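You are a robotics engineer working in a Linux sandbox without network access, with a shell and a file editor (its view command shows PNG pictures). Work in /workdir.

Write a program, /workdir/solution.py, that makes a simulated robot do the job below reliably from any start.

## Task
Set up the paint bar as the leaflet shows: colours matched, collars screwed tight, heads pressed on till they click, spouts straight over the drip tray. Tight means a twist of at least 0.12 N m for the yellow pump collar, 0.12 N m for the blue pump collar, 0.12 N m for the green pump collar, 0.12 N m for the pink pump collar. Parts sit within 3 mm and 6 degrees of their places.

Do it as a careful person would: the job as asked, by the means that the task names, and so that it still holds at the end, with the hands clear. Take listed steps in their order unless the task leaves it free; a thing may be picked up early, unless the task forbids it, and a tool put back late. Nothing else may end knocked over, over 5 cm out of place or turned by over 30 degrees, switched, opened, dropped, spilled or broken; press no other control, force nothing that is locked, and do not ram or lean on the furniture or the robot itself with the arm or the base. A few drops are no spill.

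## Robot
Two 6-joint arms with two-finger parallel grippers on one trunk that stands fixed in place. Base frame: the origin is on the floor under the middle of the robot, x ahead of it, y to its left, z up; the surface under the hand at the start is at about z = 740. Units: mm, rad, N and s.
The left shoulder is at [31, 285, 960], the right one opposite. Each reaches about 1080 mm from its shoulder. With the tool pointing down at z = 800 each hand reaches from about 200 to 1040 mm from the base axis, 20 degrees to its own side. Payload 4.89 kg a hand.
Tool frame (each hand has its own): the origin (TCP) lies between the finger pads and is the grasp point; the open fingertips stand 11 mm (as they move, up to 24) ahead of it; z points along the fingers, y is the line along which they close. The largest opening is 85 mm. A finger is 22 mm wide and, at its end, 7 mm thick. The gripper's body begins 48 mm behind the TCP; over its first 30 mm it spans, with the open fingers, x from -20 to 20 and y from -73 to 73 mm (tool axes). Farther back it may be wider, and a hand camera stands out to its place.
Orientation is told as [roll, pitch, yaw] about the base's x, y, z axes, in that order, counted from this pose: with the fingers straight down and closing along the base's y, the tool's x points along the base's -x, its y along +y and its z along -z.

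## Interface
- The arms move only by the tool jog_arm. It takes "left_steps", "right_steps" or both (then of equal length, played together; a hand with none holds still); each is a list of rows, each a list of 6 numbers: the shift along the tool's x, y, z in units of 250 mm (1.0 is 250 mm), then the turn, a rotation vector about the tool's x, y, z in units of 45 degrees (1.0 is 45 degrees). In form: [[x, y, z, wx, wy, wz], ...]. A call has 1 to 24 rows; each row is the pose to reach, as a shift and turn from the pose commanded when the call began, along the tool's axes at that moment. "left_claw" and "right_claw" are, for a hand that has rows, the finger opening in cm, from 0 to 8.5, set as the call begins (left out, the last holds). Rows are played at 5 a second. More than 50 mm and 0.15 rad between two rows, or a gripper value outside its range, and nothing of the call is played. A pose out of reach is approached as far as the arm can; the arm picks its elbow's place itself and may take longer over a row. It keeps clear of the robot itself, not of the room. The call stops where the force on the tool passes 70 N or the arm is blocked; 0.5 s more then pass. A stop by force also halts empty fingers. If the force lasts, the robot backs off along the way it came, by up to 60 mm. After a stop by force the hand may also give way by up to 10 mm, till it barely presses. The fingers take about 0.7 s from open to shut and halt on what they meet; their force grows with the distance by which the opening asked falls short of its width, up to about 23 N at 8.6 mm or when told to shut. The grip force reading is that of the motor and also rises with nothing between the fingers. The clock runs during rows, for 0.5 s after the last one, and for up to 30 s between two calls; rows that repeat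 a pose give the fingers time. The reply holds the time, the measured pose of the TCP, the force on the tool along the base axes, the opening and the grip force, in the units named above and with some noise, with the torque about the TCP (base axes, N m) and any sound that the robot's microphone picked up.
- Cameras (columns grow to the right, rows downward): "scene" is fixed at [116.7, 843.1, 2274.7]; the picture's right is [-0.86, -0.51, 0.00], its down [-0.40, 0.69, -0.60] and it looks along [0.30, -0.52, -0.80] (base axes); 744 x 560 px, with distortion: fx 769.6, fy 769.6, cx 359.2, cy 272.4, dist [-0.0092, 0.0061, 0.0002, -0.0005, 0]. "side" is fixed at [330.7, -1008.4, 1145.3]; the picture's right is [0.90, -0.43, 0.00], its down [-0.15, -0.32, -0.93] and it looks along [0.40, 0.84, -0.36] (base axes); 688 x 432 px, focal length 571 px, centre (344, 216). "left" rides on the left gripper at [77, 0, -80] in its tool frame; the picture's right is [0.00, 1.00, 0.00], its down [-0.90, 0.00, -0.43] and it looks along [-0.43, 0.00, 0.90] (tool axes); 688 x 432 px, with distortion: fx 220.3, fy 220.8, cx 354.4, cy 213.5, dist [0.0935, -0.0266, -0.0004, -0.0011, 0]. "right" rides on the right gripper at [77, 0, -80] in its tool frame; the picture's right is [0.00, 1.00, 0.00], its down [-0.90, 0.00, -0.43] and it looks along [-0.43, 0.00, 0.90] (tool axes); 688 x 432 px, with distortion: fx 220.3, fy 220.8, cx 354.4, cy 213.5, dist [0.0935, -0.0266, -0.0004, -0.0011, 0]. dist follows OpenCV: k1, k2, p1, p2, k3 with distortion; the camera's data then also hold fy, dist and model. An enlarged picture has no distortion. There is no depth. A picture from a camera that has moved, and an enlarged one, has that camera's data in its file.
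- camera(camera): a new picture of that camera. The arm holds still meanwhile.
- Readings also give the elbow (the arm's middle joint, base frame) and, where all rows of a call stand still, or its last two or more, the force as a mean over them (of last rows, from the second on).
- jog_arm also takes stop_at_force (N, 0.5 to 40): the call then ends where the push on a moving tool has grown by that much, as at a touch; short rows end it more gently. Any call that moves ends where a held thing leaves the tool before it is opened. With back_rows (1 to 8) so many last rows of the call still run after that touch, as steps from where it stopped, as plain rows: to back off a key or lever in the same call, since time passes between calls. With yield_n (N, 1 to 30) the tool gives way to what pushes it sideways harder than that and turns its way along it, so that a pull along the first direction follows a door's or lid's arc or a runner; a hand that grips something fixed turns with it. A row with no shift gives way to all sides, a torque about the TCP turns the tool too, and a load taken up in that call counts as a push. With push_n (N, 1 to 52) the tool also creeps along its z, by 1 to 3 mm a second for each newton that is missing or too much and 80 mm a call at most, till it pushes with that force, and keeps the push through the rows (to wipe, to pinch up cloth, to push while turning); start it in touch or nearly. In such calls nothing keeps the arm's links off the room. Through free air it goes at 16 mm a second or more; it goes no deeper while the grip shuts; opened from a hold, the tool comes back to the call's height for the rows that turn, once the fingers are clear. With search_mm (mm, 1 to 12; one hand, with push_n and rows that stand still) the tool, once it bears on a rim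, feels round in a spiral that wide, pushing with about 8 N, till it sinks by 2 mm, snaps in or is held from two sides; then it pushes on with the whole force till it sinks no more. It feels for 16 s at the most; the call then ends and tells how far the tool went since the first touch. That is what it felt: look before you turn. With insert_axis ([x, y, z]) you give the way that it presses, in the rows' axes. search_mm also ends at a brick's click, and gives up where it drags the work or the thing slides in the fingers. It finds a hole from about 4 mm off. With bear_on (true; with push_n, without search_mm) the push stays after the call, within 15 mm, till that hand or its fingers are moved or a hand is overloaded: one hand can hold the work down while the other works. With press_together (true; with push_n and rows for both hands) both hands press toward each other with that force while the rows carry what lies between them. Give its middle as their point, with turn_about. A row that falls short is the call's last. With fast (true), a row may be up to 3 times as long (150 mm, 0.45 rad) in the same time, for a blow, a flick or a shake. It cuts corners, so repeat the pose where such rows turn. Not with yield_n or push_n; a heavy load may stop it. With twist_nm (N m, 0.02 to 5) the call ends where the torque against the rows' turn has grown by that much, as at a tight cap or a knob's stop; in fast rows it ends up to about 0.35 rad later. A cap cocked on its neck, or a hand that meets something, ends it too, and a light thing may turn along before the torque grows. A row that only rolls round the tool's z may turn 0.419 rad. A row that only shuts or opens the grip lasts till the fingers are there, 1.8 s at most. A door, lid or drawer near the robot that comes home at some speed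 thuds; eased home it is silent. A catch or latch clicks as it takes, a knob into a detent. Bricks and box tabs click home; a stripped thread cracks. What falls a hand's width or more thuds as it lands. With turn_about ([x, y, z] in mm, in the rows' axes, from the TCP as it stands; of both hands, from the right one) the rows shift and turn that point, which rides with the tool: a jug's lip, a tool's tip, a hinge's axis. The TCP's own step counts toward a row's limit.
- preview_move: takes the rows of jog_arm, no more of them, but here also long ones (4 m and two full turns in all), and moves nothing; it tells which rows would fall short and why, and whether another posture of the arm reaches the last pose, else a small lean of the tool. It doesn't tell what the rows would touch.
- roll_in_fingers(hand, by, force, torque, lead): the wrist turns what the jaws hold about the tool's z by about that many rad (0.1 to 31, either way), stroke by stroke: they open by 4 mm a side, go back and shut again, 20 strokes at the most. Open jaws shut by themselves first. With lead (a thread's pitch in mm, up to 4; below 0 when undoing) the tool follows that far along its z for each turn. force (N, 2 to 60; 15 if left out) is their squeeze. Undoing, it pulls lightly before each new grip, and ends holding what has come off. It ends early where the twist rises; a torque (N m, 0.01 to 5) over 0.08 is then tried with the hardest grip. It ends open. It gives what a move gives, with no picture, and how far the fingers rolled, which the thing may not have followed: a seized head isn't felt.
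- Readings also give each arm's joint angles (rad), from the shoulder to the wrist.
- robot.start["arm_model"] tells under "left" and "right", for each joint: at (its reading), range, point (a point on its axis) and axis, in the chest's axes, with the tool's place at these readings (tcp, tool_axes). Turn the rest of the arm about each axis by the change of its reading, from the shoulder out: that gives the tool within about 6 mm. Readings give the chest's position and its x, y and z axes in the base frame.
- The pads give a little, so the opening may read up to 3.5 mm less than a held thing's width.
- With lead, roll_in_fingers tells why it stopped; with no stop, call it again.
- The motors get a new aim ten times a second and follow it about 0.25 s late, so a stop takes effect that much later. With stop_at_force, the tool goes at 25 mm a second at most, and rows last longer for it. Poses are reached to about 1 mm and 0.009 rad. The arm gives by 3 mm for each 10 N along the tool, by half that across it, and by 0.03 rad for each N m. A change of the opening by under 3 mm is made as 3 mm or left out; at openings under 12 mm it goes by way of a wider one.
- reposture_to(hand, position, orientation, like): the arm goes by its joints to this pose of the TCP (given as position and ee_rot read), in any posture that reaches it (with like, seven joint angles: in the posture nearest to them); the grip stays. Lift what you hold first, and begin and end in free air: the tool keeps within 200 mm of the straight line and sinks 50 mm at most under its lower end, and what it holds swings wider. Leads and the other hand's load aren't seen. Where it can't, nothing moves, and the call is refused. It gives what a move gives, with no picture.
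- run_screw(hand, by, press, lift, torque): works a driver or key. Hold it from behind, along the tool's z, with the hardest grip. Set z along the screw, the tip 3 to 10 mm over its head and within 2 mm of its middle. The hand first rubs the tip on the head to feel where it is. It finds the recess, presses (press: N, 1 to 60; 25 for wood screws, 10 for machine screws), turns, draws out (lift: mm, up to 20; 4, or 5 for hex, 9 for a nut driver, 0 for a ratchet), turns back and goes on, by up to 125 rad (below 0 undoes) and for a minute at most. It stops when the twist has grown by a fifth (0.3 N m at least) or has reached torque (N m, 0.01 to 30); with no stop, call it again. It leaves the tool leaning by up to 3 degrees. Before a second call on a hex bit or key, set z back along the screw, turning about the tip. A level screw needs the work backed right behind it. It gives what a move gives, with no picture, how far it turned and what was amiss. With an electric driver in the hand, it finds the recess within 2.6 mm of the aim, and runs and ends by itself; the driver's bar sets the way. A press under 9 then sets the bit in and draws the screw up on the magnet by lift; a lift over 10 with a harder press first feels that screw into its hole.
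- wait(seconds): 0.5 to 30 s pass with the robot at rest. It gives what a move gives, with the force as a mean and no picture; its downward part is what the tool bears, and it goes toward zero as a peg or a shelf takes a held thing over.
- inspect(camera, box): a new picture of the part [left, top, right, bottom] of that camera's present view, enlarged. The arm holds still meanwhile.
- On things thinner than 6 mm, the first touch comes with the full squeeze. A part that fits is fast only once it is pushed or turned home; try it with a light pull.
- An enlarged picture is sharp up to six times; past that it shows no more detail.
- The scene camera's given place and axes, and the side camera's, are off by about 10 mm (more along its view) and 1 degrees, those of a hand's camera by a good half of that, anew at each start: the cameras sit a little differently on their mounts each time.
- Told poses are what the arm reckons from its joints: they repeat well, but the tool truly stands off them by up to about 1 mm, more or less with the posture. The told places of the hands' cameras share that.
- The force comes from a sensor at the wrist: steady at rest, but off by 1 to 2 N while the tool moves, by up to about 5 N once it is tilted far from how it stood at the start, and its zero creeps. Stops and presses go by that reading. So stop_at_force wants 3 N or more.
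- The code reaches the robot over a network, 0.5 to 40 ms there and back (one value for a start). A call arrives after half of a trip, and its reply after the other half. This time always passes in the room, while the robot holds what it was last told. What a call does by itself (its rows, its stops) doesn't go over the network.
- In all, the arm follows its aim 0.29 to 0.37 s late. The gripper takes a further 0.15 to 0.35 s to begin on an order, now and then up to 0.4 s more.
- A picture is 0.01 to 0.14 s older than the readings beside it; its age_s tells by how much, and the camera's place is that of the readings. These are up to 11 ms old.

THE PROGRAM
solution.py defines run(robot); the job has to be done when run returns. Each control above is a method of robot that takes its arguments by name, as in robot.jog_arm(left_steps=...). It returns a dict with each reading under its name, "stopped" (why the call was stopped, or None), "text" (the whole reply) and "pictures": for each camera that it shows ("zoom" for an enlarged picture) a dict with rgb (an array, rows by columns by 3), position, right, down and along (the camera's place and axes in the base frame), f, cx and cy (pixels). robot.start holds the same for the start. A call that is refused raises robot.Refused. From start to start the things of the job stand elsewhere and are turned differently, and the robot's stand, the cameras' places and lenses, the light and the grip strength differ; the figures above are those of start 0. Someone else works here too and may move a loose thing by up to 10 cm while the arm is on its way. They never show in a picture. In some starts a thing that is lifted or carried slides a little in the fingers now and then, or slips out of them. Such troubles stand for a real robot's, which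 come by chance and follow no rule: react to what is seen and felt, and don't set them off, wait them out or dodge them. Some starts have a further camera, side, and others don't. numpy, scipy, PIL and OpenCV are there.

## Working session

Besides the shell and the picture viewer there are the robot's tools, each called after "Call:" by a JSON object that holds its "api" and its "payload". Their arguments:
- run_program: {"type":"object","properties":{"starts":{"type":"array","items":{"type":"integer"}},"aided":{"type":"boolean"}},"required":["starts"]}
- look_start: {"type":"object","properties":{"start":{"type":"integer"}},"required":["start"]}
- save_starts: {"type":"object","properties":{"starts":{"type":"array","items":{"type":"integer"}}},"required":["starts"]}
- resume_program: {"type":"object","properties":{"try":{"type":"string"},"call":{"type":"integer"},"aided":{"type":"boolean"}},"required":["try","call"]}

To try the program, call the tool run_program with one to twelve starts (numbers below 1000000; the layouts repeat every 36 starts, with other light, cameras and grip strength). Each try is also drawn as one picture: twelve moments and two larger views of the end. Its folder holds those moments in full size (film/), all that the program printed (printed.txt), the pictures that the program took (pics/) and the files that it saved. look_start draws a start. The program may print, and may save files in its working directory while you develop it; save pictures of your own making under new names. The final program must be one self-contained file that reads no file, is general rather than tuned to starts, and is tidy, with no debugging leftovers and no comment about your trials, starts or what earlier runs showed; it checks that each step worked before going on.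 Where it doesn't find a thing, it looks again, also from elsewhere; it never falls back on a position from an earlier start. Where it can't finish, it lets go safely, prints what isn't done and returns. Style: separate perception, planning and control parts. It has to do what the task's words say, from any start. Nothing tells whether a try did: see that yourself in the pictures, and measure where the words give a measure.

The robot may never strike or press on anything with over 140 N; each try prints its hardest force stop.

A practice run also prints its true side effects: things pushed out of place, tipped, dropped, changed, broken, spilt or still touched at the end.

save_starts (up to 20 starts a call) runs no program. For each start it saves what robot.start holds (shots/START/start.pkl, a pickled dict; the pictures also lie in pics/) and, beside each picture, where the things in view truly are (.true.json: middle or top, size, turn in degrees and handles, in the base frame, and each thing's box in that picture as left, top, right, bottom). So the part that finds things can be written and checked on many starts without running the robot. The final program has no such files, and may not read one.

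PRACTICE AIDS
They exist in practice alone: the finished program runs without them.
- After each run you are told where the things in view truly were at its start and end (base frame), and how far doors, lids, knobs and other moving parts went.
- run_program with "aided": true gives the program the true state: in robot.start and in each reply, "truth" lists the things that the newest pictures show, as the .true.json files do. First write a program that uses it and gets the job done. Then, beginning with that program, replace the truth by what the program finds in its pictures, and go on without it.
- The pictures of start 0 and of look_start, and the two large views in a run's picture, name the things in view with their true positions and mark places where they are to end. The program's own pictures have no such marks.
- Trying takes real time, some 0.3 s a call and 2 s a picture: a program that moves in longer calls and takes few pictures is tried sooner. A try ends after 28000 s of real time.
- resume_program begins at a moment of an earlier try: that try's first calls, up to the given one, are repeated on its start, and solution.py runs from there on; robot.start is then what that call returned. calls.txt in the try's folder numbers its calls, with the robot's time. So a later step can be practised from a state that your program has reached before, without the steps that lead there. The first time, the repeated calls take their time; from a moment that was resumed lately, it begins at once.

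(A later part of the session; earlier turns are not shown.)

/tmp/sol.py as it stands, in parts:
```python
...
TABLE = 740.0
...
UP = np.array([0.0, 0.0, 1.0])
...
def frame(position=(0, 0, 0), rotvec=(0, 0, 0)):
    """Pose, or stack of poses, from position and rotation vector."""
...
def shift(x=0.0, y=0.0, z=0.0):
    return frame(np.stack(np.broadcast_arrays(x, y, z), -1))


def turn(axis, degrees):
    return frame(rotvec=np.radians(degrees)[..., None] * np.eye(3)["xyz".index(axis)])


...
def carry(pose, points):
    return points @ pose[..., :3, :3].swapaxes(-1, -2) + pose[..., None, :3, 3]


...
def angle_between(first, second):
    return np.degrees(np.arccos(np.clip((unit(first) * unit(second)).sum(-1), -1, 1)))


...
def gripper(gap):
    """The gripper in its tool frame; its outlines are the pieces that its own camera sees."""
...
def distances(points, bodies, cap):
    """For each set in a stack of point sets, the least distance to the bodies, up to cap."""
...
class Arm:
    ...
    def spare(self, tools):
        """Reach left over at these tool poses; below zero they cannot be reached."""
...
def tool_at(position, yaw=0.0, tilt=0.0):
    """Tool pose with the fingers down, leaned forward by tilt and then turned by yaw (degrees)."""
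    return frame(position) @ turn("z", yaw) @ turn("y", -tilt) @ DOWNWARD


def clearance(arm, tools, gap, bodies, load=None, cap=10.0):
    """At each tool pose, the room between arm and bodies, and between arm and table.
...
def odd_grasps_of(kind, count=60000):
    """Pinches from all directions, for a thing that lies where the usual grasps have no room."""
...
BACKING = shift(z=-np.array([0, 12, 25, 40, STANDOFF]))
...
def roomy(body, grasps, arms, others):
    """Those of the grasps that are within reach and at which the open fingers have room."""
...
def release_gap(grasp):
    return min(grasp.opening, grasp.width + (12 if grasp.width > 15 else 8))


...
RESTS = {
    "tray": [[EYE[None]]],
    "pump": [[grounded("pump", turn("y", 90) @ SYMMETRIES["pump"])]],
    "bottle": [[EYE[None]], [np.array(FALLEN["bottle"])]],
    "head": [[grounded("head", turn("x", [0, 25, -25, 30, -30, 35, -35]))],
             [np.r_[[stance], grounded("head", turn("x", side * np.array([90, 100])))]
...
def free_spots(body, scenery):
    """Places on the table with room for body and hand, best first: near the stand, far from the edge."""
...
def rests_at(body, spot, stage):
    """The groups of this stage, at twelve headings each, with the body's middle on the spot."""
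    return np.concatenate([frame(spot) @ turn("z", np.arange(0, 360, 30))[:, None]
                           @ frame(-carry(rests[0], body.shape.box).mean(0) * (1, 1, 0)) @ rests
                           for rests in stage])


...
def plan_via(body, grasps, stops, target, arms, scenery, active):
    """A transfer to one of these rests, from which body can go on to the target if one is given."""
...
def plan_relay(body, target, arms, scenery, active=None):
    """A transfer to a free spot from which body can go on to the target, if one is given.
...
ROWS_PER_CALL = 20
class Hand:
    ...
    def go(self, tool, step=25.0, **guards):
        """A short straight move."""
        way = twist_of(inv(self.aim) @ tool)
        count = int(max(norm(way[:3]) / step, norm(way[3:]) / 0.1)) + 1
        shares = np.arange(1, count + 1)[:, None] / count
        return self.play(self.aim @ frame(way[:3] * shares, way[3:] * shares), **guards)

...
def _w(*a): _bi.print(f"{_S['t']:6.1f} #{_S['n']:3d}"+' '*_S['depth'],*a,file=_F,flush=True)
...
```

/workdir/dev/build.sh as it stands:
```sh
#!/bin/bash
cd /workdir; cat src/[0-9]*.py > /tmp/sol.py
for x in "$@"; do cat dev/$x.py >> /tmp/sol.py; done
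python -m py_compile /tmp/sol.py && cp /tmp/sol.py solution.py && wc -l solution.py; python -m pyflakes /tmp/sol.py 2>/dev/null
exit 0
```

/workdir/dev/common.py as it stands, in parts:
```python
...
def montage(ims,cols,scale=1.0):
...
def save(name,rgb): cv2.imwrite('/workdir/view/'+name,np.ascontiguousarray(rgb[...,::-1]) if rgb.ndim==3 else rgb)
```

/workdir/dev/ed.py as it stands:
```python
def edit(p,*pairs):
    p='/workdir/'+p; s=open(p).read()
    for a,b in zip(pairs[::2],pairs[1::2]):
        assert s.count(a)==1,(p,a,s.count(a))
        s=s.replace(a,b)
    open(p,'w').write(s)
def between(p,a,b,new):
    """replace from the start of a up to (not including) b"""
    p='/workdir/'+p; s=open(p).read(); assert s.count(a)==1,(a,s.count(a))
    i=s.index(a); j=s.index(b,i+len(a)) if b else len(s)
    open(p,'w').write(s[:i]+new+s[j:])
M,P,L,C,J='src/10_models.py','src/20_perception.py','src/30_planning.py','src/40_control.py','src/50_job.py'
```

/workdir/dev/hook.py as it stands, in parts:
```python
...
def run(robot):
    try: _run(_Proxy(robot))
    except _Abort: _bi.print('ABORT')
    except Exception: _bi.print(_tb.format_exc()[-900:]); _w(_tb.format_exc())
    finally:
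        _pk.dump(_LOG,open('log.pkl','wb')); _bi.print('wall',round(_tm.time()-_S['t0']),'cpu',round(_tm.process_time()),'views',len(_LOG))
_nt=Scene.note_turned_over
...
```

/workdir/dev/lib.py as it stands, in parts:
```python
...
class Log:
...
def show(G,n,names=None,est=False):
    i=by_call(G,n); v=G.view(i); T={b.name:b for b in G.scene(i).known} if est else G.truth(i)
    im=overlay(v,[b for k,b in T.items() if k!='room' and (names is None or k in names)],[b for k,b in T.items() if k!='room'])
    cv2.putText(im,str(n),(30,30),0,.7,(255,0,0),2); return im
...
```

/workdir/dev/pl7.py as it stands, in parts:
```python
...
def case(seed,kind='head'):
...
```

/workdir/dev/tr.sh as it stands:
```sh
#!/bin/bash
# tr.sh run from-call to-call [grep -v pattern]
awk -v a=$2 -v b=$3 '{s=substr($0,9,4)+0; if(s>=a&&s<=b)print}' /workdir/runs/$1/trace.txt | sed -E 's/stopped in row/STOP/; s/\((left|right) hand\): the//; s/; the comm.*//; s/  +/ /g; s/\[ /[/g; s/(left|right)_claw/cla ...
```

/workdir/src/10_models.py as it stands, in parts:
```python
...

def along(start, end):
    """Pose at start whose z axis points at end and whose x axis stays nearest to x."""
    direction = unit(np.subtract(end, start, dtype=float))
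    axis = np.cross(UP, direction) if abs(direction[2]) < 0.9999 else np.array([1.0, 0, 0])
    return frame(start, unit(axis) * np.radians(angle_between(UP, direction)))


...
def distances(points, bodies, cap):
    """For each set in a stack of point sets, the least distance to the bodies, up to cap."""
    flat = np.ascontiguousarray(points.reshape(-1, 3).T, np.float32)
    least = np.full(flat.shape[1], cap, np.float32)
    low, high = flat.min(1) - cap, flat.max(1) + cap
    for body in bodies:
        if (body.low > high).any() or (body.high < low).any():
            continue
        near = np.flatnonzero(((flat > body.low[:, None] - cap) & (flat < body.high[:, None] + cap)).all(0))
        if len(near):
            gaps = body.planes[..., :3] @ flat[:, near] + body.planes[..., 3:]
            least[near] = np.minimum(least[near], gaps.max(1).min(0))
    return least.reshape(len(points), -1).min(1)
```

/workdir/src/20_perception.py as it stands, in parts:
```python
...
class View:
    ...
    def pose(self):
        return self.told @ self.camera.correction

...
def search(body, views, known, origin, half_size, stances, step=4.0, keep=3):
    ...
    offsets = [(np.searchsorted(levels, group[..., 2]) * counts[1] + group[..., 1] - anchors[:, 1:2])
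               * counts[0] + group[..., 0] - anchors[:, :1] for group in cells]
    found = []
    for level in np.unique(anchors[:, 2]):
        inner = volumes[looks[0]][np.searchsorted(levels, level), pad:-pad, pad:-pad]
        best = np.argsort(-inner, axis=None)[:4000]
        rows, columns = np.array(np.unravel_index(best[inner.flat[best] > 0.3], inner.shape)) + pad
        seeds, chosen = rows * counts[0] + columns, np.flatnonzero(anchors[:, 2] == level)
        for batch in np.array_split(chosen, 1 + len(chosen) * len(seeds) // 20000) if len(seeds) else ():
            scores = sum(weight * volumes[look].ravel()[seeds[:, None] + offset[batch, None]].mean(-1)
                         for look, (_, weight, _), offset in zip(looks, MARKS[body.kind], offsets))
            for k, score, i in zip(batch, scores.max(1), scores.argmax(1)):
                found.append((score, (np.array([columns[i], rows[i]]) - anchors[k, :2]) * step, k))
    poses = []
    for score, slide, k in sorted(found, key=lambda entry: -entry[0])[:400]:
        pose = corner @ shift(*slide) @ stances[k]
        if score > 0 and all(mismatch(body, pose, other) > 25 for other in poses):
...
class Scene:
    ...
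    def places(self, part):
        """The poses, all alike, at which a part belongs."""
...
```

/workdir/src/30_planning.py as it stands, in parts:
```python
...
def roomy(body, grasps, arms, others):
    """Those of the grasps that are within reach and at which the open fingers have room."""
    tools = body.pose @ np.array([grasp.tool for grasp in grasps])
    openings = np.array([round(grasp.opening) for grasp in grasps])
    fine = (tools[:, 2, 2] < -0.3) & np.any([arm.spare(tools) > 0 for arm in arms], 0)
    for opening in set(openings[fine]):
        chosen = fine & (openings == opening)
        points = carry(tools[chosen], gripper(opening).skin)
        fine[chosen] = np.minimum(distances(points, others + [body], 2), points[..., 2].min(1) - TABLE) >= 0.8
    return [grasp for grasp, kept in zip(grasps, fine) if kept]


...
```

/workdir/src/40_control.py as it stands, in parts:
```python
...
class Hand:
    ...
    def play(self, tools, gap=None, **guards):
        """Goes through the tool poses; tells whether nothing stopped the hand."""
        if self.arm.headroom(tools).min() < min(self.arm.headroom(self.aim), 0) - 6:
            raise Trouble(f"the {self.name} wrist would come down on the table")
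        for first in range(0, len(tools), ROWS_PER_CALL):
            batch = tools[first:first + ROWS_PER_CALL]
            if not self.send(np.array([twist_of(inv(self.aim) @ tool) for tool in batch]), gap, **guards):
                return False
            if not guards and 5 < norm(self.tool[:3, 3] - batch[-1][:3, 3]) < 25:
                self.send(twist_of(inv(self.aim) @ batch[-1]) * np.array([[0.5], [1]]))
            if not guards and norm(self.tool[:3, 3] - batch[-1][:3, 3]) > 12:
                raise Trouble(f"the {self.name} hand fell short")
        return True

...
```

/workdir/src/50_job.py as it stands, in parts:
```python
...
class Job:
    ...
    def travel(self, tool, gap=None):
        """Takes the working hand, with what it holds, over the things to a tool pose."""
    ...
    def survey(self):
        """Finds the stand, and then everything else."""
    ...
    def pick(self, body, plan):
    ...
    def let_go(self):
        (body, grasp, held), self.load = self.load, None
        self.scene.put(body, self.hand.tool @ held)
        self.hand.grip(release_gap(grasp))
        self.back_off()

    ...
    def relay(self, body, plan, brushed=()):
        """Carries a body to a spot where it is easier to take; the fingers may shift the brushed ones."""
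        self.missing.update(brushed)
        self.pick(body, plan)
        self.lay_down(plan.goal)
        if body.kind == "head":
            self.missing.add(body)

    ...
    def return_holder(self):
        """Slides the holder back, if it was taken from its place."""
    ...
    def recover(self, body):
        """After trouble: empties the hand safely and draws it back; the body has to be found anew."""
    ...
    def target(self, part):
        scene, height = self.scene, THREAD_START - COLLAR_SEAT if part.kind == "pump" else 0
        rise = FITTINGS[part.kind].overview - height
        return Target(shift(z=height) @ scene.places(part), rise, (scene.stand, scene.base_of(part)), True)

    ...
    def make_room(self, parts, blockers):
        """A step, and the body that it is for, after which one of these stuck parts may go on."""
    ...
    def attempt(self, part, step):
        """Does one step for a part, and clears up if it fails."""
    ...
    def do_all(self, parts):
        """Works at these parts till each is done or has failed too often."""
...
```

```bash
cd /workdir && cat dev/chaos.py; cat > dev/plant.py <<'E'


# ---------------- DEV: leave parts in awkward spots and fetch them again ----------------
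def print(*a): _bi.print(f"[{_S['t']:.0f}s #{_S['n']}]",*a); _w('PRINT',*a)
def _plant_run(self):
    sc=self.scene; self.survey()
    rng=np.random.default_rng(int(abs(self.hands[0].tool[1,3])*1000+sc.tray.pose[0,3]*10))
    self.do_all(list(sc.bottles.values())); self.do_all([sc.tray])
    def settle(b):
        for _ in range(3):
            if b in self.missing: self.attempt(b,partial(self.look_for,b))
        return b not in self.missing
    while _S['t']<1150:
        b=list((sc.heads if rng.uniform()<.75 else sc.pumps).values())[rng.integers(4)]
        if not settle(b): continue
        self.effort[b]=0; others=sc.others(b)
        plan=plan_relay(b,None,self.arms,sc.known,self.active)
        if not plan: _S['t']+=20; continue
        where=rng.choice(['holder','holder','end','back','tray','between']); S=sc.stand.pose; s=rng.choice([-1,1])
        spot={'holder':carry(sc.holder.pose,np.array([s*44,rng.uniform(-90,90),0.]))[0] if sc.holder.pose is not None else S[:3,3],
              'end':carry(S,np.array([rng.uniform(-30,60),-178,0.]))[0],'back':carry(S,np.array([84,rng.uniform(-150,150),0.]))[0],
              'tray':carry(S,np.array([-36,rng.uniform(-120,120),0.]))[0],'between':carry(S,np.array([20,78*rng.integers(-1,2),0.]))[0]}[where]
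        best=None
        for z in range(14,150,8):
            for _ in range(150):
                tool=tool_at((0,0,0),rng.uniform(0,360),rng.uniform(0,60))@turn('z',rng.uniform(0,360))
                P=tool@inv(plan.grasp.tool); tool=frame(spot+UP*z-P[:3,3])@tool
                tl=shift(z=[0,25,50])@tool
                if plan.arm.spare(tl).min()>5 and np.min(clearance(plan.arm,np.r_[tl,tool@BACKING],release_gap(plan.grasp),others))>3 and np.min(clearance(plan.arm,tl,plan.grasp.width,others,carry(inv(plan.grasp.tool),b.shape.skin)))>2: best=tool; break
            if best is not None: break
        if best is None: _S['t']+=5; continue
        try:
            self.pick(b,plan); self.travel(shift(z=50)@best); self.hand.go(best,10,stop_at_force=6); self.let_go()
        except Trouble as t:
            print('planting:',t); self.recover(b); continue
        self.missing.add(b)
        if not settle(b): continue
        near=min(others,key=lambda o:distances(carry(b.pose,b.shape.skin)[None],[o],99)[0])
        txt=f"{b.name} {where} z{z}: {near.name}:{distances(carry(b.pose,b.shape.skin)[None],[near],99)[0]:.0f} tilt {angle_between(b.pose[:3,2],UP):.0f} h {b.pose[2,3]-TABLE:.0f}"
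        for k in range(4):
            if not settle(b): break
            others=sc.others(b); odd=roomy(b,odd_grasps_of(b.kind),self.arms,others); plan=None
            if k==0 and odd:
                odd=[odd[i] for i in rng.permutation(len(odd))[:60]]
                plan=next(filter(None,(plan_via(b,odd,np.concatenate([rests_at(b,sp,st).reshape(-1,1,4,4) for st in RESTS[b.kind]]),None,self.arms,sc.known,self.active) for sp in free_spots(b,sc.known))),None)
            plan=plan or plan_relay(b,None,self.arms,sc.known,self.active)
            if plan:
                e=self.effort[b]; _S['ok']=False
                def step(): self.relay(b,plan); _S['ok']=True
                self.attempt(b,step); txt+=f" | w{plan.grasp.width:.0f}/{plan.grasp.opening:.0f} c{plan.grasp.cost:.0f} {'ok' if _S['ok'] else 'FAIL'}"
                if _S['ok']: break
            else:
                p,step=self.make_room([b],[]); txt+=' | room '+str(step and step.func.__name__)
                if not p: break
                self.attempt(p,step)
        print('==',txt)
        self.effort[sc.holder]=0; self.return_holder()
Job.run=_plant_run
E
dev/build.sh hook plant
```

```text
# ---- dev experiment: the fingers open somewhere along a carry, to exercise the recovery
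def print(*a):
    _bi.print(f"[{_S['t']:.0f}s #{_S['n']}]",*[str(x)[:70] for x in a]); _w('PRINT',*a)
    if _S['t']>1900: raise _Abort()
_pl=Hand.play
def _play(self,tools,gap=None,**g):
    j=_S['job']
    if 'rng' not in _S and j.scene.tray.pose is not None: _S['rng']=np.random.default_rng(int(abs(j.scene.tray.pose[0,3]*1000))); _S['drops']=0
    if j.load and j.load.body.kind!='holder' and len(tools)>8 and not g and _S['drops']<5 and _S['rng'].uniform()<{'bottle':.25,'pump':.22,'tray':.3,'head':.35}[j.load.body.kind]:
        _S['drops']+=1; k=_S['rng'].integers(1,len(tools)+1)
        if not _pl(self,tools[:k],gap): return False
        print('DROP',j.load.body.name,(self.tool@j.load.held)[:3,3].round())
        self.send(np.zeros((2,6)),min(self.gap+22,85)); self.reply=dict(self.reply,stopped='dropped'); return False
    return _pl(self,tools,gap,**g)
Hand.play=_play
2448 solution.py
```

Call:
{"api": "run_program", "payload": {"starts": [200,201,203,204], "aided": true}}

```text
start 200: the program ran to its end; ended at 1206 s after 613 calls; force stops 0; side effects: none; picture: runs/033_start200/film.png
truly, at the start (base frame, mm): drip tray middle [819.0, 359.0, 750.0], turned -10.0 degrees; square yellow bottle middle [730.0, 491.0, 789.0], turned -40.0 degrees; square blue bottle middle [622.0, 411.0, 789.0], turned 180.0 degrees; square green bottle middle [807.0, 480.0, 789.0], turned 179.0 degrees; square pink bottle middle [916.0, 483.0, 789.0], turned 40.0 degrees; yellow pump collar middle [662.0, -176.0, 756.0], turned 46.0 degrees; yellow pump head middle [769.0, -137.0, 750.0], turned -178.0 degrees; blue pump collar middle [880.0, 31.0, 756.0], turned -162.0 degrees; blue pump head middle [917.0, -348.0, 750.0], turned -3.0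 degrees; green pump collar middle [774.0, -254.0, 756.0], turned -119.0 degrees; green pump head middle [1016.0, -187.0, 750.0], turned 61.0 degrees; pink pump collar middle [657.0, -257.0, 756.0], turned 25.0 degrees; pink pump head middle [672.0, -412.0, 750.0], turned -50.0 degrees; paint bar stand middle [759.0, 110.0, 758.0], turned -90.0 degrees; pump holder middle [849.0, -225.0, 780.0], turned -90.0 degrees
truly, at the end (base frame, mm): drip tray middle [723.0, 110.0, 759.0], turned -90.0 degrees; square yellow bottle middle [792.0, 227.0, 797.0], turned -90.0 degrees; square blue bottle middle [791.0, 149.0, 797.0], turned -180.0 degrees; square green bottle middle [792.0, 71.0, 797.0], turned -180.0 degrees; square pink bottle middle [792.0, -7.0, 797.0], turned 0.0 degrees; yellow pump collar middle [620.0, -198.0, 757.0], turned 90.0 degrees; yellow pump head middle [605.0, 344.0, 750.0], turned -90.0 degrees; blue pump collar middle [747.0, 404.0, 757.0], turned 29.0 degrees; blue pump head middle [571.0, -14.0, 750.0], turned 42.0 degrees; green pump collar middle [597.0, 102.0, 756.0], turned 125.0 degrees; green pump head middle [460.0, -72.0, 750.0], turned -64.0 degrees; pink pump collar middle [580.0, 224.0, 756.0], turned -59.0 degrees; pink pump head middle [420.0, 102.0, 750.0], turned 94.0 degrees
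[219s #119] something has moved at the blue head
[248s #132] == blue head holder z14: holder:17 tilt 0 h -0 | w70/77 c12 FAIL | w25/32 c14 ok
[308s #160] == pink pump end z46: holder:2 tilt 89 h 16 | w33/40 c12 ok
[418s #210] == blue head holder z30: green pump:-0 tilt 180 h 20 | room relay | w24/34 c8 ok
[485s #243] == yellow head tray z22: tray:1 tilt 14 h 18 | w7/14 c12 ok
[548s #276] == blue head tray z30: tray:-1 tilt 21 h 14 | w27/34 c12 ok
[597s #302] == pink pump back z54: blue pump:-0 tilt 90 h 16 | w7/14 c12 ok
[659s #331] == yellow pump holder z94: holder:15 tilt 90 h 16 | w33/40 c12 ok
[705s #356] the right hand was stopped on its way: stopped in row 6 (right hand): the held thing left the tool; the commanded pose is now the measured one
[738s #376] == pink head holder z14: holder:2 tilt 14 h 9 | w24/31 c12 FAIL | w7/19 c6 ok
[755s #384] planting: something has moved at the pink head
[822s #421] == blue head holder z30: holder:24 tilt 93 h 12 | w21/28 c12 ok
[888s #455] == blue head between z94: stand:-2 tilt 90 h 35 | w21/28 c12 ok
[893s #457] planting: something has moved at the green pump
[960s #493] == pink head holder z86: green head:14 tilt 0 h -0 | w26/33 c12 ok
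[1019s #520] the green head has slipped out
[1049s #539] == green head holder z22: holder:-1 tilt 23 h 4 | w7/14 c12 FAIL | w7/19 c6 ok
[1113s #571] == green pump holder z70: holder:4 tilt 90 h 16 | w7/14 c12 ok
[1129s #578] planting: something has moved at the pink head
[1171s #598] something has moved at the blue pump
[1201s #611] == blue pump end z46: stand:-0 tilt 140 h 24 | w33/40 c12 FAIL | w33/50 c0 ok
[1206s #613] Not done: yellow pump, blue pump, green pump, pink pump, yellow head, blue head, green head, pink head
wall 956 cpu 137 views 149

start 201: the program ran to its end; ended at 1191 s after 641 calls; force stops 0; side effects: none; picture: runs/033_start201/film.png
truly, at the start (base frame, mm): drip tray middle [934.0, 302.0, 750.0], turned -133.0 degrees; square yellow bottle middle [706.0, 465.0, 789.0], turned 17.0 degrees; square blue bottle middle [908.0, 76.0, 789.0], turned 87.0 degrees; square green bottle middle [614.0, 118.0, 789.0], turned -95.0 degrees; square pink bottle middle [732.0, 260.0, 789.0], turned 121.0 degrees; yellow pump collar middle [635.0, -439.0, 756.0], turned 33.0 degrees; yellow pump head middle [903.0, -538.0, 750.0], turned 78.0 degrees; blue pump collar middle [648.0, -245.0, 756.0], turned 57.0 degrees; blue pump head middle [981.0, -404.0, 750.0], turned 141.0 degrees; green pump collar middle [822.0, -538.0, 756.0], turned 46.0 degrees; green pump head middle [911.0, -3.0, 750.0], turned 87.0 degrees; pink pump collar middle [899.0, -143.0, 756.0], turned 100.0 degrees; pink pump head middle [670.0, -379.0, 750.0], turned 83.0 degrees; pump holder middle [832.0, -385.0, 780.0], turned -80.0 degrees; paint bar stand middle [759.0, -40.0, 758.0], turned -90.0 degrees
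truly, at the end (base frame, mm): drip tray middle [724.0, -40.0, 759.0], turned -90.0 degrees; square yellow bottle middle [791.0, 77.0, 797.0], turned -90.0 degrees; square blue bottle middle [791.0, -1.0, 797.0], turned 90.0 degrees; square green bottle middle [792.0, -79.0, 797.0], turned -90.0 degrees; square pink bottle middle [791.0, -158.0, 797.0], turned 90.0 degrees; yellow pump collar middle [635.0, -439.0, 756.0], turned 33.0 degrees; yellow pump head middle [621.0, 240.0, 748.0], turned -47.0 degrees; blue pump collar middle [648.0, -245.0, 756.0], turned 57.0 degrees; blue pump head middle [480.0, 1.0, 750.0], turned -88.0 degrees; green pump collar middle [514.0, -160.0, 757.0], turned -179.0 degrees; green pump head middle [521.0, -320.0, 750.0], turned 120.0 degrees; pink pump collar middle [518.0, 158.0, 757.0], turned -150.0 degrees; pink pump head middle [620.0, -45.0, 748.0], turned 23.0 degrees
[63s #31] the yellow bottle did not come along
[271s #152] == pink head between z94: stand:-3 tilt 93 h 47 | w21/28 c12 ok
[336s #186] == pink head end z38: holder:9 tilt 180 h 20 | w26/33 c13 ok
[396s #219] == pink head between z94: green bottle:-1 tilt 94 h 50 | w21/28 c13 ok
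[452s #243] the right hand was stopped on its way: stopped in row 14 (right hand): the held thing left the tool; the commanded pose is now the measured one
[475s #254] something has moved at the green pump
[493s #266] == green pump tray z38: tray:-0 tilt 92 h 30 | w6/13 c12 FAIL | w33/50 c0 FAIL | w33/50 c0 ok
[549s #298] == blue head holder z22: holder:2 tilt 0 h -0 | w7/14 c12 ok
[604s #330] == pink head back z22: stand:6 tilt 93 h 12 | w21/28 c13 ok
[650s #354] something has moved at the blue head
[657s #359] the fingers met something at the blue head
[692s #380] == blue head between z94: stand:-1 tilt 86 h 33 | w6/13 c12 FAIL | w7/19 c6 FAIL | w7/19 c6 ok
[748s #411] == yellow head end z38: stand:4 tilt 93 h 12 | w26/33 c12 ok
[815s #444] the right hand was stopped on its way: stopped in row 19 (right hand): the held thing left the tool; the commanded pose is now the measured one
[859s #465] == yellow head back z46: stand:4 tilt 0 h -0 | w7/14 c12 FAIL | w71/82 c2 ok
[902s #484] something has moved at the pink pump
[927s #497] == pink pump between z110: green bottle:-2 tilt 89 h 95 | w6/13 c12 FAIL | w33/50 c0 ok
[940s #504] planting: something has moved at the blue head
[1001s #535] == green head end z22: stand:5 tilt 93 h 12 | w22/29 c14 ok
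[1064s #570] == green head back z38: stand:6 tilt 0 h -0 | w7/14 c12 ok
[1080s #578] planting: something has moved at the pink head
[1133s #607] == pink pump between z110: blue bottle:1 tilt 102 h 104 | w33/40 c12 ok
[1188s #640] == blue head tray z22: tray:2 tilt 11 h 16 | w7/14 c12 ok
[1191s #641] Not done: yellow pump, blue pump, green pump, pink pump, yellow head, blue head, green head, pink head
wall 957 cpu 138 views 161

start 203: the program did not end by itself; ended at 1015 s after 520 calls; force stops 0; side effects: none; picture: runs/033_start203/film.png
truly, at the start (base frame, mm): drip tray middle [879.0, 325.0, 750.0], turned 178.0 degrees; square yellow bottle middle [762.0, 417.0, 789.0], turned 169.0 degrees; square blue bottle middle [515.0, 233.0, 789.0], turned -83.0 degrees; square green bottle middle [659.0, 550.0, 789.0], turned -171.0 degrees; square pink bottle middle [884.0, 459.0, 789.0], turned 151.0 degrees; yellow pump collar middle [833.0, -27.0, 756.0], turned 30.0 degrees; yellow pump head middle [541.0, 145.0, 750.0], turned -140.0 degrees; blue pump collar middle [588.0, -177.0, 756.0], turned -68.0 degrees; blue pump head middle [894.0, -346.0, 750.0], turned 61.0 degrees; green pump collar middle [717.0, -144.0, 756.0], turned 174.0 degrees; green pump head middle [892.0, -196.0, 750.0], turned -77.0 degrees; pink pump collar middle [864.0, -116.0, 756.0], turned 124.0 degrees; pink pump head middle [673.0, -300.0, 750.0], turned 7.0 degrees; pump holder middle [794.0, -244.0, 780.0], turned -89.0 degrees; paint bar stand middle [709.0, 110.0, 758.0], turned -90.0 degrees
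truly, at the end (base frame, mm): drip tray middle [673.0, 109.0, 759.0], turned 90.0 degrees; square yellow bottle middle [741.0, 227.0, 797.0], turned 180.0 degrees; square blue bottle middle [742.0, 149.0, 797.0], turned 0.0 degrees; square green bottle middle [741.0, 71.0, 797.0], turned -179.0 degrees; square pink bottle middle [740.0, -7.0, 797.0], turned 180.0 degrees; yellow pump collar middle [833.0, -27.0, 756.0], turned 30.0 degrees; yellow pump head middle [541.0, 145.0, 750.0], turned -140.0 degrees; blue pump collar middle [616.0, -150.0, 757.0], turned 61.0 degrees; blue pump head middle [540.0, 340.0, 750.0], turned -90.0 degrees; green pump collar middle [667.0, 89.0, 769.0], turned 175.0 degrees; green pump head middle [892.0, -196.0, 750.0], turned -77.0 degrees; pink pump collar middle [499.0, 15.0, 756.0], turned -177.0 degrees; pink pump head middle [681.0, 399.0, 750.0], turned -30.0 degrees; paint bar stand middle [709.0, 110.0, 758.0], turned -90.0 degrees; leaflet middle [1012.0, 65.0, 873.0], turned -89.0 degrees
[65s #32] the left hand was stopped on its way: stopped in row 6 (left hand): the held thing left the tool; the commanded pose is now the measured one
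[110s #59] the left hand was stopped on its way: stopped in row 6 (left hand): the held thing left the tool; the commanded pose is now the measured one
[324s #173] == pink head back z30: stand:6 tilt 0 h -0 | w8/15 c12 ok
[402s #207] == blue head holder z22: green pump:-2 tilt 0 h -0 | w26/33 c12 ok
[463s #234] something has moved at the pink head
[485s #247] == pink head holder z86: holder:-2 tilt 4 h 2 | w8/15 c12 FAIL | w7/19 c6 ok
[543s #280] == pink head holder z22: holder:0 tilt 0 h 0 | w8/15 c12 ok
[599s #313] == blue head tray z22: tray:1 tilt 9 h 15 | w7/14 c12 ok
[656s #340] == pink pump between z102: green bottle:-1 tilt 84 h 95 | w21/28 c12 ok
[692s #356] something has moved at the pink pump
[718s #369] == pink pump end z46: green pump:-4 tilt 90 h 16 | w6/13 c12 FAIL | w6/20 c4 ok
[772s #396] == blue pump tray z46: tray:0 tilt 95 h 37 | w20/27 c14 ok
[824s #424] the left hand was stopped on its way: stopped in row 8 (left hand): the held thing left the tool; the commanded pose is now the measured one
[858s #444] == pink head end z14: stand:2 tilt 0 h -0 | w7/14 c12 FAIL | w24/42 c0 ok
[915s #472] == pink pump tray z46: stand:-2 tilt 95 h 34 | w21/28 c12 ok
[977s #501] == pink pump holder z86: holder:24 tilt 89 h 15 | w34/41 c12 ok

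start 204: the program ran to its end; ended at 1188 s after 599 calls; force stops 0; side effects: none; picture: runs/033_start204/film.png
truly, at the start (base frame, mm): drip tray middle [896.0, 129.0, 750.0], turned 98.0 degrees; square yellow bottle middle [536.0, 263.0, 789.0], turned 156.0 degrees; square blue bottle middle [541.0, 448.0, 789.0], turned -125.0 degrees; square green bottle middle [729.0, 309.0, 789.0], turned -16.0 degrees; square pink bottle middle [849.0, 436.0, 789.0], turned 29.0 degrees; yellow pump collar middle [740.0, -303.0, 756.0], turned 57.0 degrees; yellow pump head middle [525.0, 28.0, 750.0], turned -83.0 degrees; blue pump collar middle [659.0, 90.0, 758.0], turned -91.0 degrees; blue pump head middle [706.0, -368.0, 750.0], turned -39.0 degrees; green pump collar middle [947.0, -241.0, 756.0], turned -67.0 degrees; green pump head middle [905.0, -94.0, 750.0], turned 3.0 degrees; pink pump collar middle [823.0, -458.0, 756.0], turned 124.0 degrees; pink pump head middle [1018.0, -312.0, 750.0], turned 91.0 degrees; paint bar stand middle [759.0, 60.0, 758.0], turned -90.0 degrees; pump holder middle [849.0, -275.0, 780.0], turned -90.0 degrees
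truly, at the end (base frame, mm): drip tray middle [723.0, 62.0, 759.0], turned 90.0 degrees; square yellow bottle middle [790.0, 180.0, 797.0], turned -180.0 degrees; square blue bottle middle [790.0, 102.0, 797.0], turned -180.0 degrees; square green bottle middle [790.0, 24.0, 797.0], turned 1.0 degrees; square pink bottle middle [791.0, -54.0, 797.0], turned 0.0 degrees; yellow pump collar middle [740.0, -302.0, 756.0], turned 56.0 degrees; yellow pump head middle [530.0, 27.0, 750.0], turned 94.0 degrees; blue pump collar middle [560.0, 218.0, 756.0], turned -90.0 degrees; blue pump head middle [601.0, 127.0, 748.0], turned -9.0 degrees; green pump collar middle [972.0, -285.0, 757.0], turned 120.0 degrees; green pump head middle [525.0, -156.0, 748.0], turned 168.0 degrees; pink pump collar middle [823.0, -458.0, 756.0], turned 124.0 degrees; pink pump head middle [667.0, 326.0, 748.0], turned -4.0 degrees
[285s #153] something has moved at the green head
[289s #155] something has moved at the holder
[309s #168] == green head holder z54: holder:-1 tilt 93 h 12 | w7/14 c16 FAIL | room free | w7/14 c16 ok
[348s #188] something has moved at the pink head
[370s #201] == pink head holder z30: yellow pump:-2 tilt 90 h 15 | w70/77 c12 FAIL | w71/78 c12 ok
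[377s #204] planting: something has moved at the blue pump
[434s #230] something has moved at the blue head
[443s #233] something has moved at the blue head
[451s #238] the fingers met something at the blue head
[464s #247] the blue head lies the other way up
[464s #247] == blue head tray z22: tray:2 tilt 5 h 18 | w7/14 c12 FAIL | w24/42 c0 FAIL | w24/42 c0 FAIL | w24/42 c1 FAIL
[529s #281] == pink head back z46: stand:4 tilt 93 h 12 | w23/30 c12 ok
[548s #284] planting: something has moved at the blue head
[609s #316] == yellow head between z86: stand:1 tilt 91 h 43 | w21/28 c12 ok
[672s #350] == green head end z22: stand:12 tilt 93 h 12 | w25/32 c14 ok
[752s #390] == pink head end z14: stand:5 tilt 93 h 12 | w22/29 c12 ok
[830s #427] == blue head between z78: stand:0 tilt 2 h 37 | w8/15 c12 ok
[844s #429] planting: something has moved at the yellow head
[911s #467] == green head back z62: stand:14 tilt 0 h 0 | w26/33 c12 ok
[954s #489] something has moved at the blue head
[989s #502] == blue head between z86: tray:-1 tilt 4 h 10 | w70/77 c12 FAIL | w24/34 c8 ok
[1060s #537] == green head holder z46: yellow pump:0 tilt 0 h 0 | w26/33 c12 ok
[1073s #544] planting: something has moved at the blue head
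[1141s #577] the left hand was stopped on its way: stopped in row 19 (left hand): the held thing left the tool; the commanded pose is now the measured one
[1185s #598] == green head back z70: stand:23 tilt 180 h 20 | w7/14 c12 FAIL | w71/82 c2 ok
[1188s #599] Not done: yellow pump, blue pump, green pump, pink pump, yellow head, blue head, green head, pink head
wall 994 cpu 170 views 154
```

```bash
cd /workdir && ls runs/033_start203; tail -5 runs/033_start203/printed.txt; tail -8 runs/033_start203/trace.txt | cut -c1-200; tail -3 runs/033_start203/calls.txt | cut -c1-200; free -m; W=200 dev/tr.sh 033_start204 222 252 | grep -v "^.* > "
```

```text
calls.txt
film
film.png
pics
printed.txt
solution.py
trace.txt
[772s #396] == blue pump tray z46: tray:0 tilt 95 h 37 | w20/27 c14 ok
[824s #424] the left hand was stopped on its way: stopped in row 8 (left hand): the held thing left the tool; the commanded pose is now the measured one
[858s #444] == pink head end z14: stand:2 tilt 0 h -0 | w7/14 c12 FAIL | w24/42 c0 ok
[915s #472] == pink pump tray z46: stand:-2 tilt 95 h 34 | w21/28 c12 ok
[977s #501] == pink pump holder z86: holder:24 tilt 89 h 15 | w34/41 c12 ok
1009.5 #516   > l 3  [668.2, 118.8, 863.1] [ -2.1  -3.  -10.5] F [-0.4, 0.4, -0.9] Tz 0.01 gap 31.9 
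1009.5 #516 look_for green pump
1011.3 #517   > l 5 {'left_claw': 8.5} [639.3, 114.8, 1011.9] [  0.1 -14.8  -0.1] F [-0.2, 0.1, -0.3] Tz -0.04 gap 85.1 
1011.3 #518  view 122 zoom 1.0
1014.8 #519   > l 13 {'left_claw': 8.5} [666.5, 147.0, 1011.7] [  0.1 -15.3 -80.1] F [-0.4, -0.1, -0.2] Tz 0.03 gap 85.1 
1014.8 #520  view 123 zoom 1.0
1014.8 #520  locate green pump True q=0.85 [671.2 113.4 767. ]/[-60.2  72.9  61.8] est-true [-0.5 -0.2 -2.6] true [667.0, 89.0, 769.0] yaw 175.0 tilt 88
1014.8 #520  seating green pump False [ 80.8 -76.6  88.5   0. ]
518 1011.3 s camera
519 1014.8 s jog_arm
520 1014.8 s camera
               total        used        free      shared  buff/cache   available
Mem:            3984         357        3406          13         450        3626
Swap:              0           0           0
 418.1 #224 view 53 zoom 1.0
 421.4 #226 view 54 zoom 1.0
 421.4 #226 locate blue head True q=0.77 [718.5 6.9 757.9]/[6.4 -4.4 167.4] est-true [-0.7 0.3 0.9] true [697.0, 11.0, 769.0] yaw -100.0 tilt 10
 421.4 #226 seating blue head False [292.8 1.3 5.3 12.4]
 421.4 #226 relay blue head <left w7/14 c14.0 place-lean 7 exit [0. 0. 49.] goal [680.1 351.6 740. ]>
 421.4 #226 pick blue head <left w7/14 c14.0 place-lean 7 exit [0. 0. 49.] goal [680.1 351.6 740. ]>
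 421.4 #226 park
 434.2 #230 view 55 zoom 1.0
 434.2 #230 confirm blue head 0.82 q=0.82 [720.6 6.7 758.2]/[5.6 -3.6 169.7] est-true [1.2 -0.7 1. ] true [697.0, 11.0, 769.0] yaw -100.0 tilt 10
 434.2 #230 confirm stand 0.70 q=0.70 [759.3 62.2 739.7]/[-0.1 0.1 0.1] est-true [1.4 -0.8 -0.3] true [758.0, 63.0, 758.0] yaw -90.0 tilt 0
 434.2 #230 confirm pink head 0.00 q=0.35 [595. 140.4 745.9]/[11.8 -12. -120.8] est-true [-3.5 2. 4.3] true [584.0, 119.0, 750.0] yaw -34.0 tilt 0
 434.2 #230 locate pink head True q=0.69 [597.6 138.3 740. ]/[-0. 0. -125.] est-true [0.1 0. 0.2] true [584.0, 119.0, 750.0] yaw -34.0 tilt 0
 434.2 #230 PRINT something has moved at the blue head
 434.2 #230 relay blue head <left w24/42 c3.5 place-lean 0 exit [0. 0. 49.] goal [680.1 351.6 740. ]>
 434.2 #230 pick blue head <left w24/42 c3.5 place-lean 0 exit [0. 0. 49.] goal [680.1 351.6 740. ]>
 442.6 #233 view 56 zoom 1.0
 442.6 #233 confirm blue head 0.72 q=0.72 [719.6 7.7 758.2]/[-3.8 -2.1 168.8] est-true [-1. 1.1 -1.6] true [697.0, 11.0, 769.0] yaw -100.0 tilt 10
 442.6 #233 PRINT something has moved at the blue head
 442.6 #233 relay blue head <left w24/42 c6.5 place-lean 15 exit [0. 0. 49.] goal [680.1 351.6 740. ]>
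 442.6 #233 pick blue head <left w24/42 c6.5 place-lean 15 exit [0. 0. 49.] goal [680.1 351.6 740. ]>
 446.6 #235 view 57 zoom 1.0
 446.6 #235 confirm blue head 0.73 q=0.73 [718. 7.7 757.2]/[-0.9 0.5 168.9] est-true [-2.1 1.3 -1.9] true [697.0, 11.0, 769.0] yaw -100.0 tilt 10
 446.6 #236 view 58 zoom 3.2
 446.6 #236 sideup blue head est tilt 1 same 0.78 over 0.75 est-true [-2.1 1.3 -1.9] true [697.0, 11.0, 769.0] yaw -100.0 tilt 10
 451.0 #238 PRINT the fingers met something at the blue head
 451.0 #238 recover blue head
 451.0 #238 withdraw
 453.4 #240 look_for blue head
 455.0 #242 view 59 zoom 1.0
 458.3 #244 view 60 zoom 1.0
 458.3 #244 locate blue head True q=0.79 [716.9 7.2 755.7]/[14.8 -1.1 168.2] est-true [-0. 0.4 0.8] true [696.0, 11.0, 769.0] yaw -100.0 tilt 10
 458.3 #244 seating blue head False [291.6 -0.7 10. 11.2]
 458.3 #244 relay blue head <left w24/42 c7.0 place-lean 30 exit [0. 0. 49.] goal [680.1 351.6 740. ]>
 458.3 #244 pick blue head <left w24/42 c7.0 place-lean 30 exit [0. 0. 49.] goal [680.1 351.6 740. ]>
 464.3 #246 view 61 zoom 1.0
 464.3 #246 confirm blue head 0.78 q=0.78 [719.2 6.5 756.6]/[10.1 -1.8 169.5] est-true [1.4 -0.7 0.6] true [696.0, 11.0, 769.0] yaw -100.0 tilt 10
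 464.3 #246 confirm holder 0.56 q=0.56 [850.8 -276.1 740. ]/[0. 0. 0.] est-true [1.8 -1.1 0. ] true [849.0, -275.0, 780.0] yaw -90.0 tilt 0
 464.3 #247 view 62 zoom 3.2
 464.3 #247 sideup blue head est tilt 7 same 0.68 over 0.81 est-true [1.4 -0.7 0.6] true [696.0, 11.0, 769.0] yaw -100.0 tilt 10
 464.3 #247 PRINT the blue head lies the other way up
 464.3 #247 PRINT == blue head tray z22: tray:2 tilt 5 h 18 | w7/14 c12 FAIL | w24/42 c0 FAIL | w24/42 c0 FAIL | w24/42 c1 FAIL
 464.3 #247 return_holder
 474.3 #247 look_for pink head
 472.8 #250 view 63 zoom 1.0
 476.1 #252 view 64 zoom 1.0
 476.1 #252 locate pink head True q=0.79 [597.5 139.2 740. ]/[0. 0. -125.1] est-true [-0. 1. 0.2] true [584.0, 119.0, 750.0] yaw -34.0 tilt 0
 476.1 #252 seating pink head False [629.2 -17.4 0. 54.9]
 476.1 #252 pick pink head <left w24/42 c0.3 place-lean 0 exit [0. 0. 49.] goal [660. 363.2 740. ]>
```

```bash
cd /workdir && cat > /tmp/m.py <<'E'
exec(open('/workdir/dev/pl7.py').read().split("if __name__")[0])
import resource
j,h,d=case(0,'pump'); sc=j.scene; sc.tray.pose=sc.places(sc.tray)[0]
h.pose=sc.stand.pose@shift(-36,0,27.5)@turn('x',90)
t=time.time(); G=odd_grasps_of('pump'); print(len(G),time.time()-t,resource.getrusage(0).ru_maxrss//1024,'MB')
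print(len(roomy(h,G,j.arms,sc.others(h))),time.time()-t,resource.getrusage(0).ru_maxrss//1024,'MB')
print(bool(plan_relay(h,j.target(h),j.arms,sc.known)),time.time()-t,resource.getrusage(0).ru_maxrss//1024,'MB')
E
(ulimit -v 3300000; python /tmp/m.py 2>&1 | tail -3)
cat > /tmp/e.py <<'E'
exec(open('dev/ed.py').read())
edit(M,'''        if len(near):
            gaps = body.planes[..., :3] @ flat[:, near] + body.planes[..., 3:]
            least[near] = np.minimum(least[near], gaps.max(1).min(0))
''','''        for batch in batches(near, 10000):
            gaps = body.planes[..., :3] @ flat[:, batch] + body.planes[..., 3:]
            least[batch] = np.minimum(least[batch], gaps.max(1).min(0))
''','''def along(start, end):''','''def batches(items, size):
    return [items[first:first + size] for first in range(0, len(items), size)]


def along(start, end):''')
edit(L,'''        chosen = fine & (openings == opening)
        points = carry(tools[chosen], gripper(opening).skin)
        fine[chosen] = np.minimum(distances(points, others + [body], 2), points[..., 2].min(1) - TABLE) >= 0.8
''','''        for batch in batches(np.flatnonzero(fine & (openings == opening)), 200):
            points = carry(tools[batch], gripper(opening).skin)
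            fine[batch] = np.minimum(distances(points, others + [body], 2), points[..., 2].min(1) - TABLE) >= 0.8
''')
edit(C,'''        for first in range(0, len(tools), ROWS_PER_CALL):
            batch = tools[first:first + ROWS_PER_CALL]
''','''        for batch in batches(tools, ROWS_PER_CALL):
''')
edit(P,'''        for batch in np.array_split(chosen, 1 + len(chosen) * len(seeds) // 20000) if len(seeds) else ():''',
'''        for batch in batches(chosen, 20000 // len(seeds)) if len(seeds) else ():''')
E
python /tmp/e.py; python /tmp/m.py; sed -i "s/'views',len(_LOG))/'views',len(_LOG),'MB',__import__('resource').getrusage(0).ru_maxrss\/\/1024)/" dev/hook.py
cat > /tmp/a.py <<'E'
exec(open('/workdir/dev/lib.py').read())
G=Log('033_start204')
ims=[show(G,k,est=True) for k in (235,236,246,247)]
save('a1.png',montage(ims,2))
E
python /tmp/a.py; W=200 dev/tr.sh 033_start204 236 239
```

```text
35609 3.2765345573425293 126 MB
39 7.42456841468811 2684 MB
True 9.303971529006958 2684 MB
35609 4.344650983810425 127 MB
39 6.192323207855225 161 MB
True 7.954234838485718 161 MB
 446.6 #236 view 58 zoom 3.2
 446.6 #236 sideup blue head est tilt 1 same 0.78 over 0.75 est-true [-2.1 1.3 -1.9] true [697.0, 11.0, 769.0] yaw -100.0 tilt 10
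 448.6 #237 > l 1 [703.1, 10.5, 823.8] [0. -15.7 -11. ] F [0.1, 1.0, 0.4] Tz -0.07 gap 42.4 
 451.0 #238 > l 9 {saf: 6} [712.3, 9.6, 793.3] [0. -15.7 -11. ] F [0.2, 0.9, -0.1] Tz -0.06 gap 42.4 STOP 9 force
 451.0 #238 PRINT the fingers met something at the blue head
 451.0 #238 recover blue head
 451.0 #238 withdraw
 452.2 #239 > l 1 {claw: 5.4399999999999995} [711.3, 9.0, 793.5] [0. -15.7 -11. ] F [0.2, 0.8, -0.2] Tz -0.08 gap 54.5 
```

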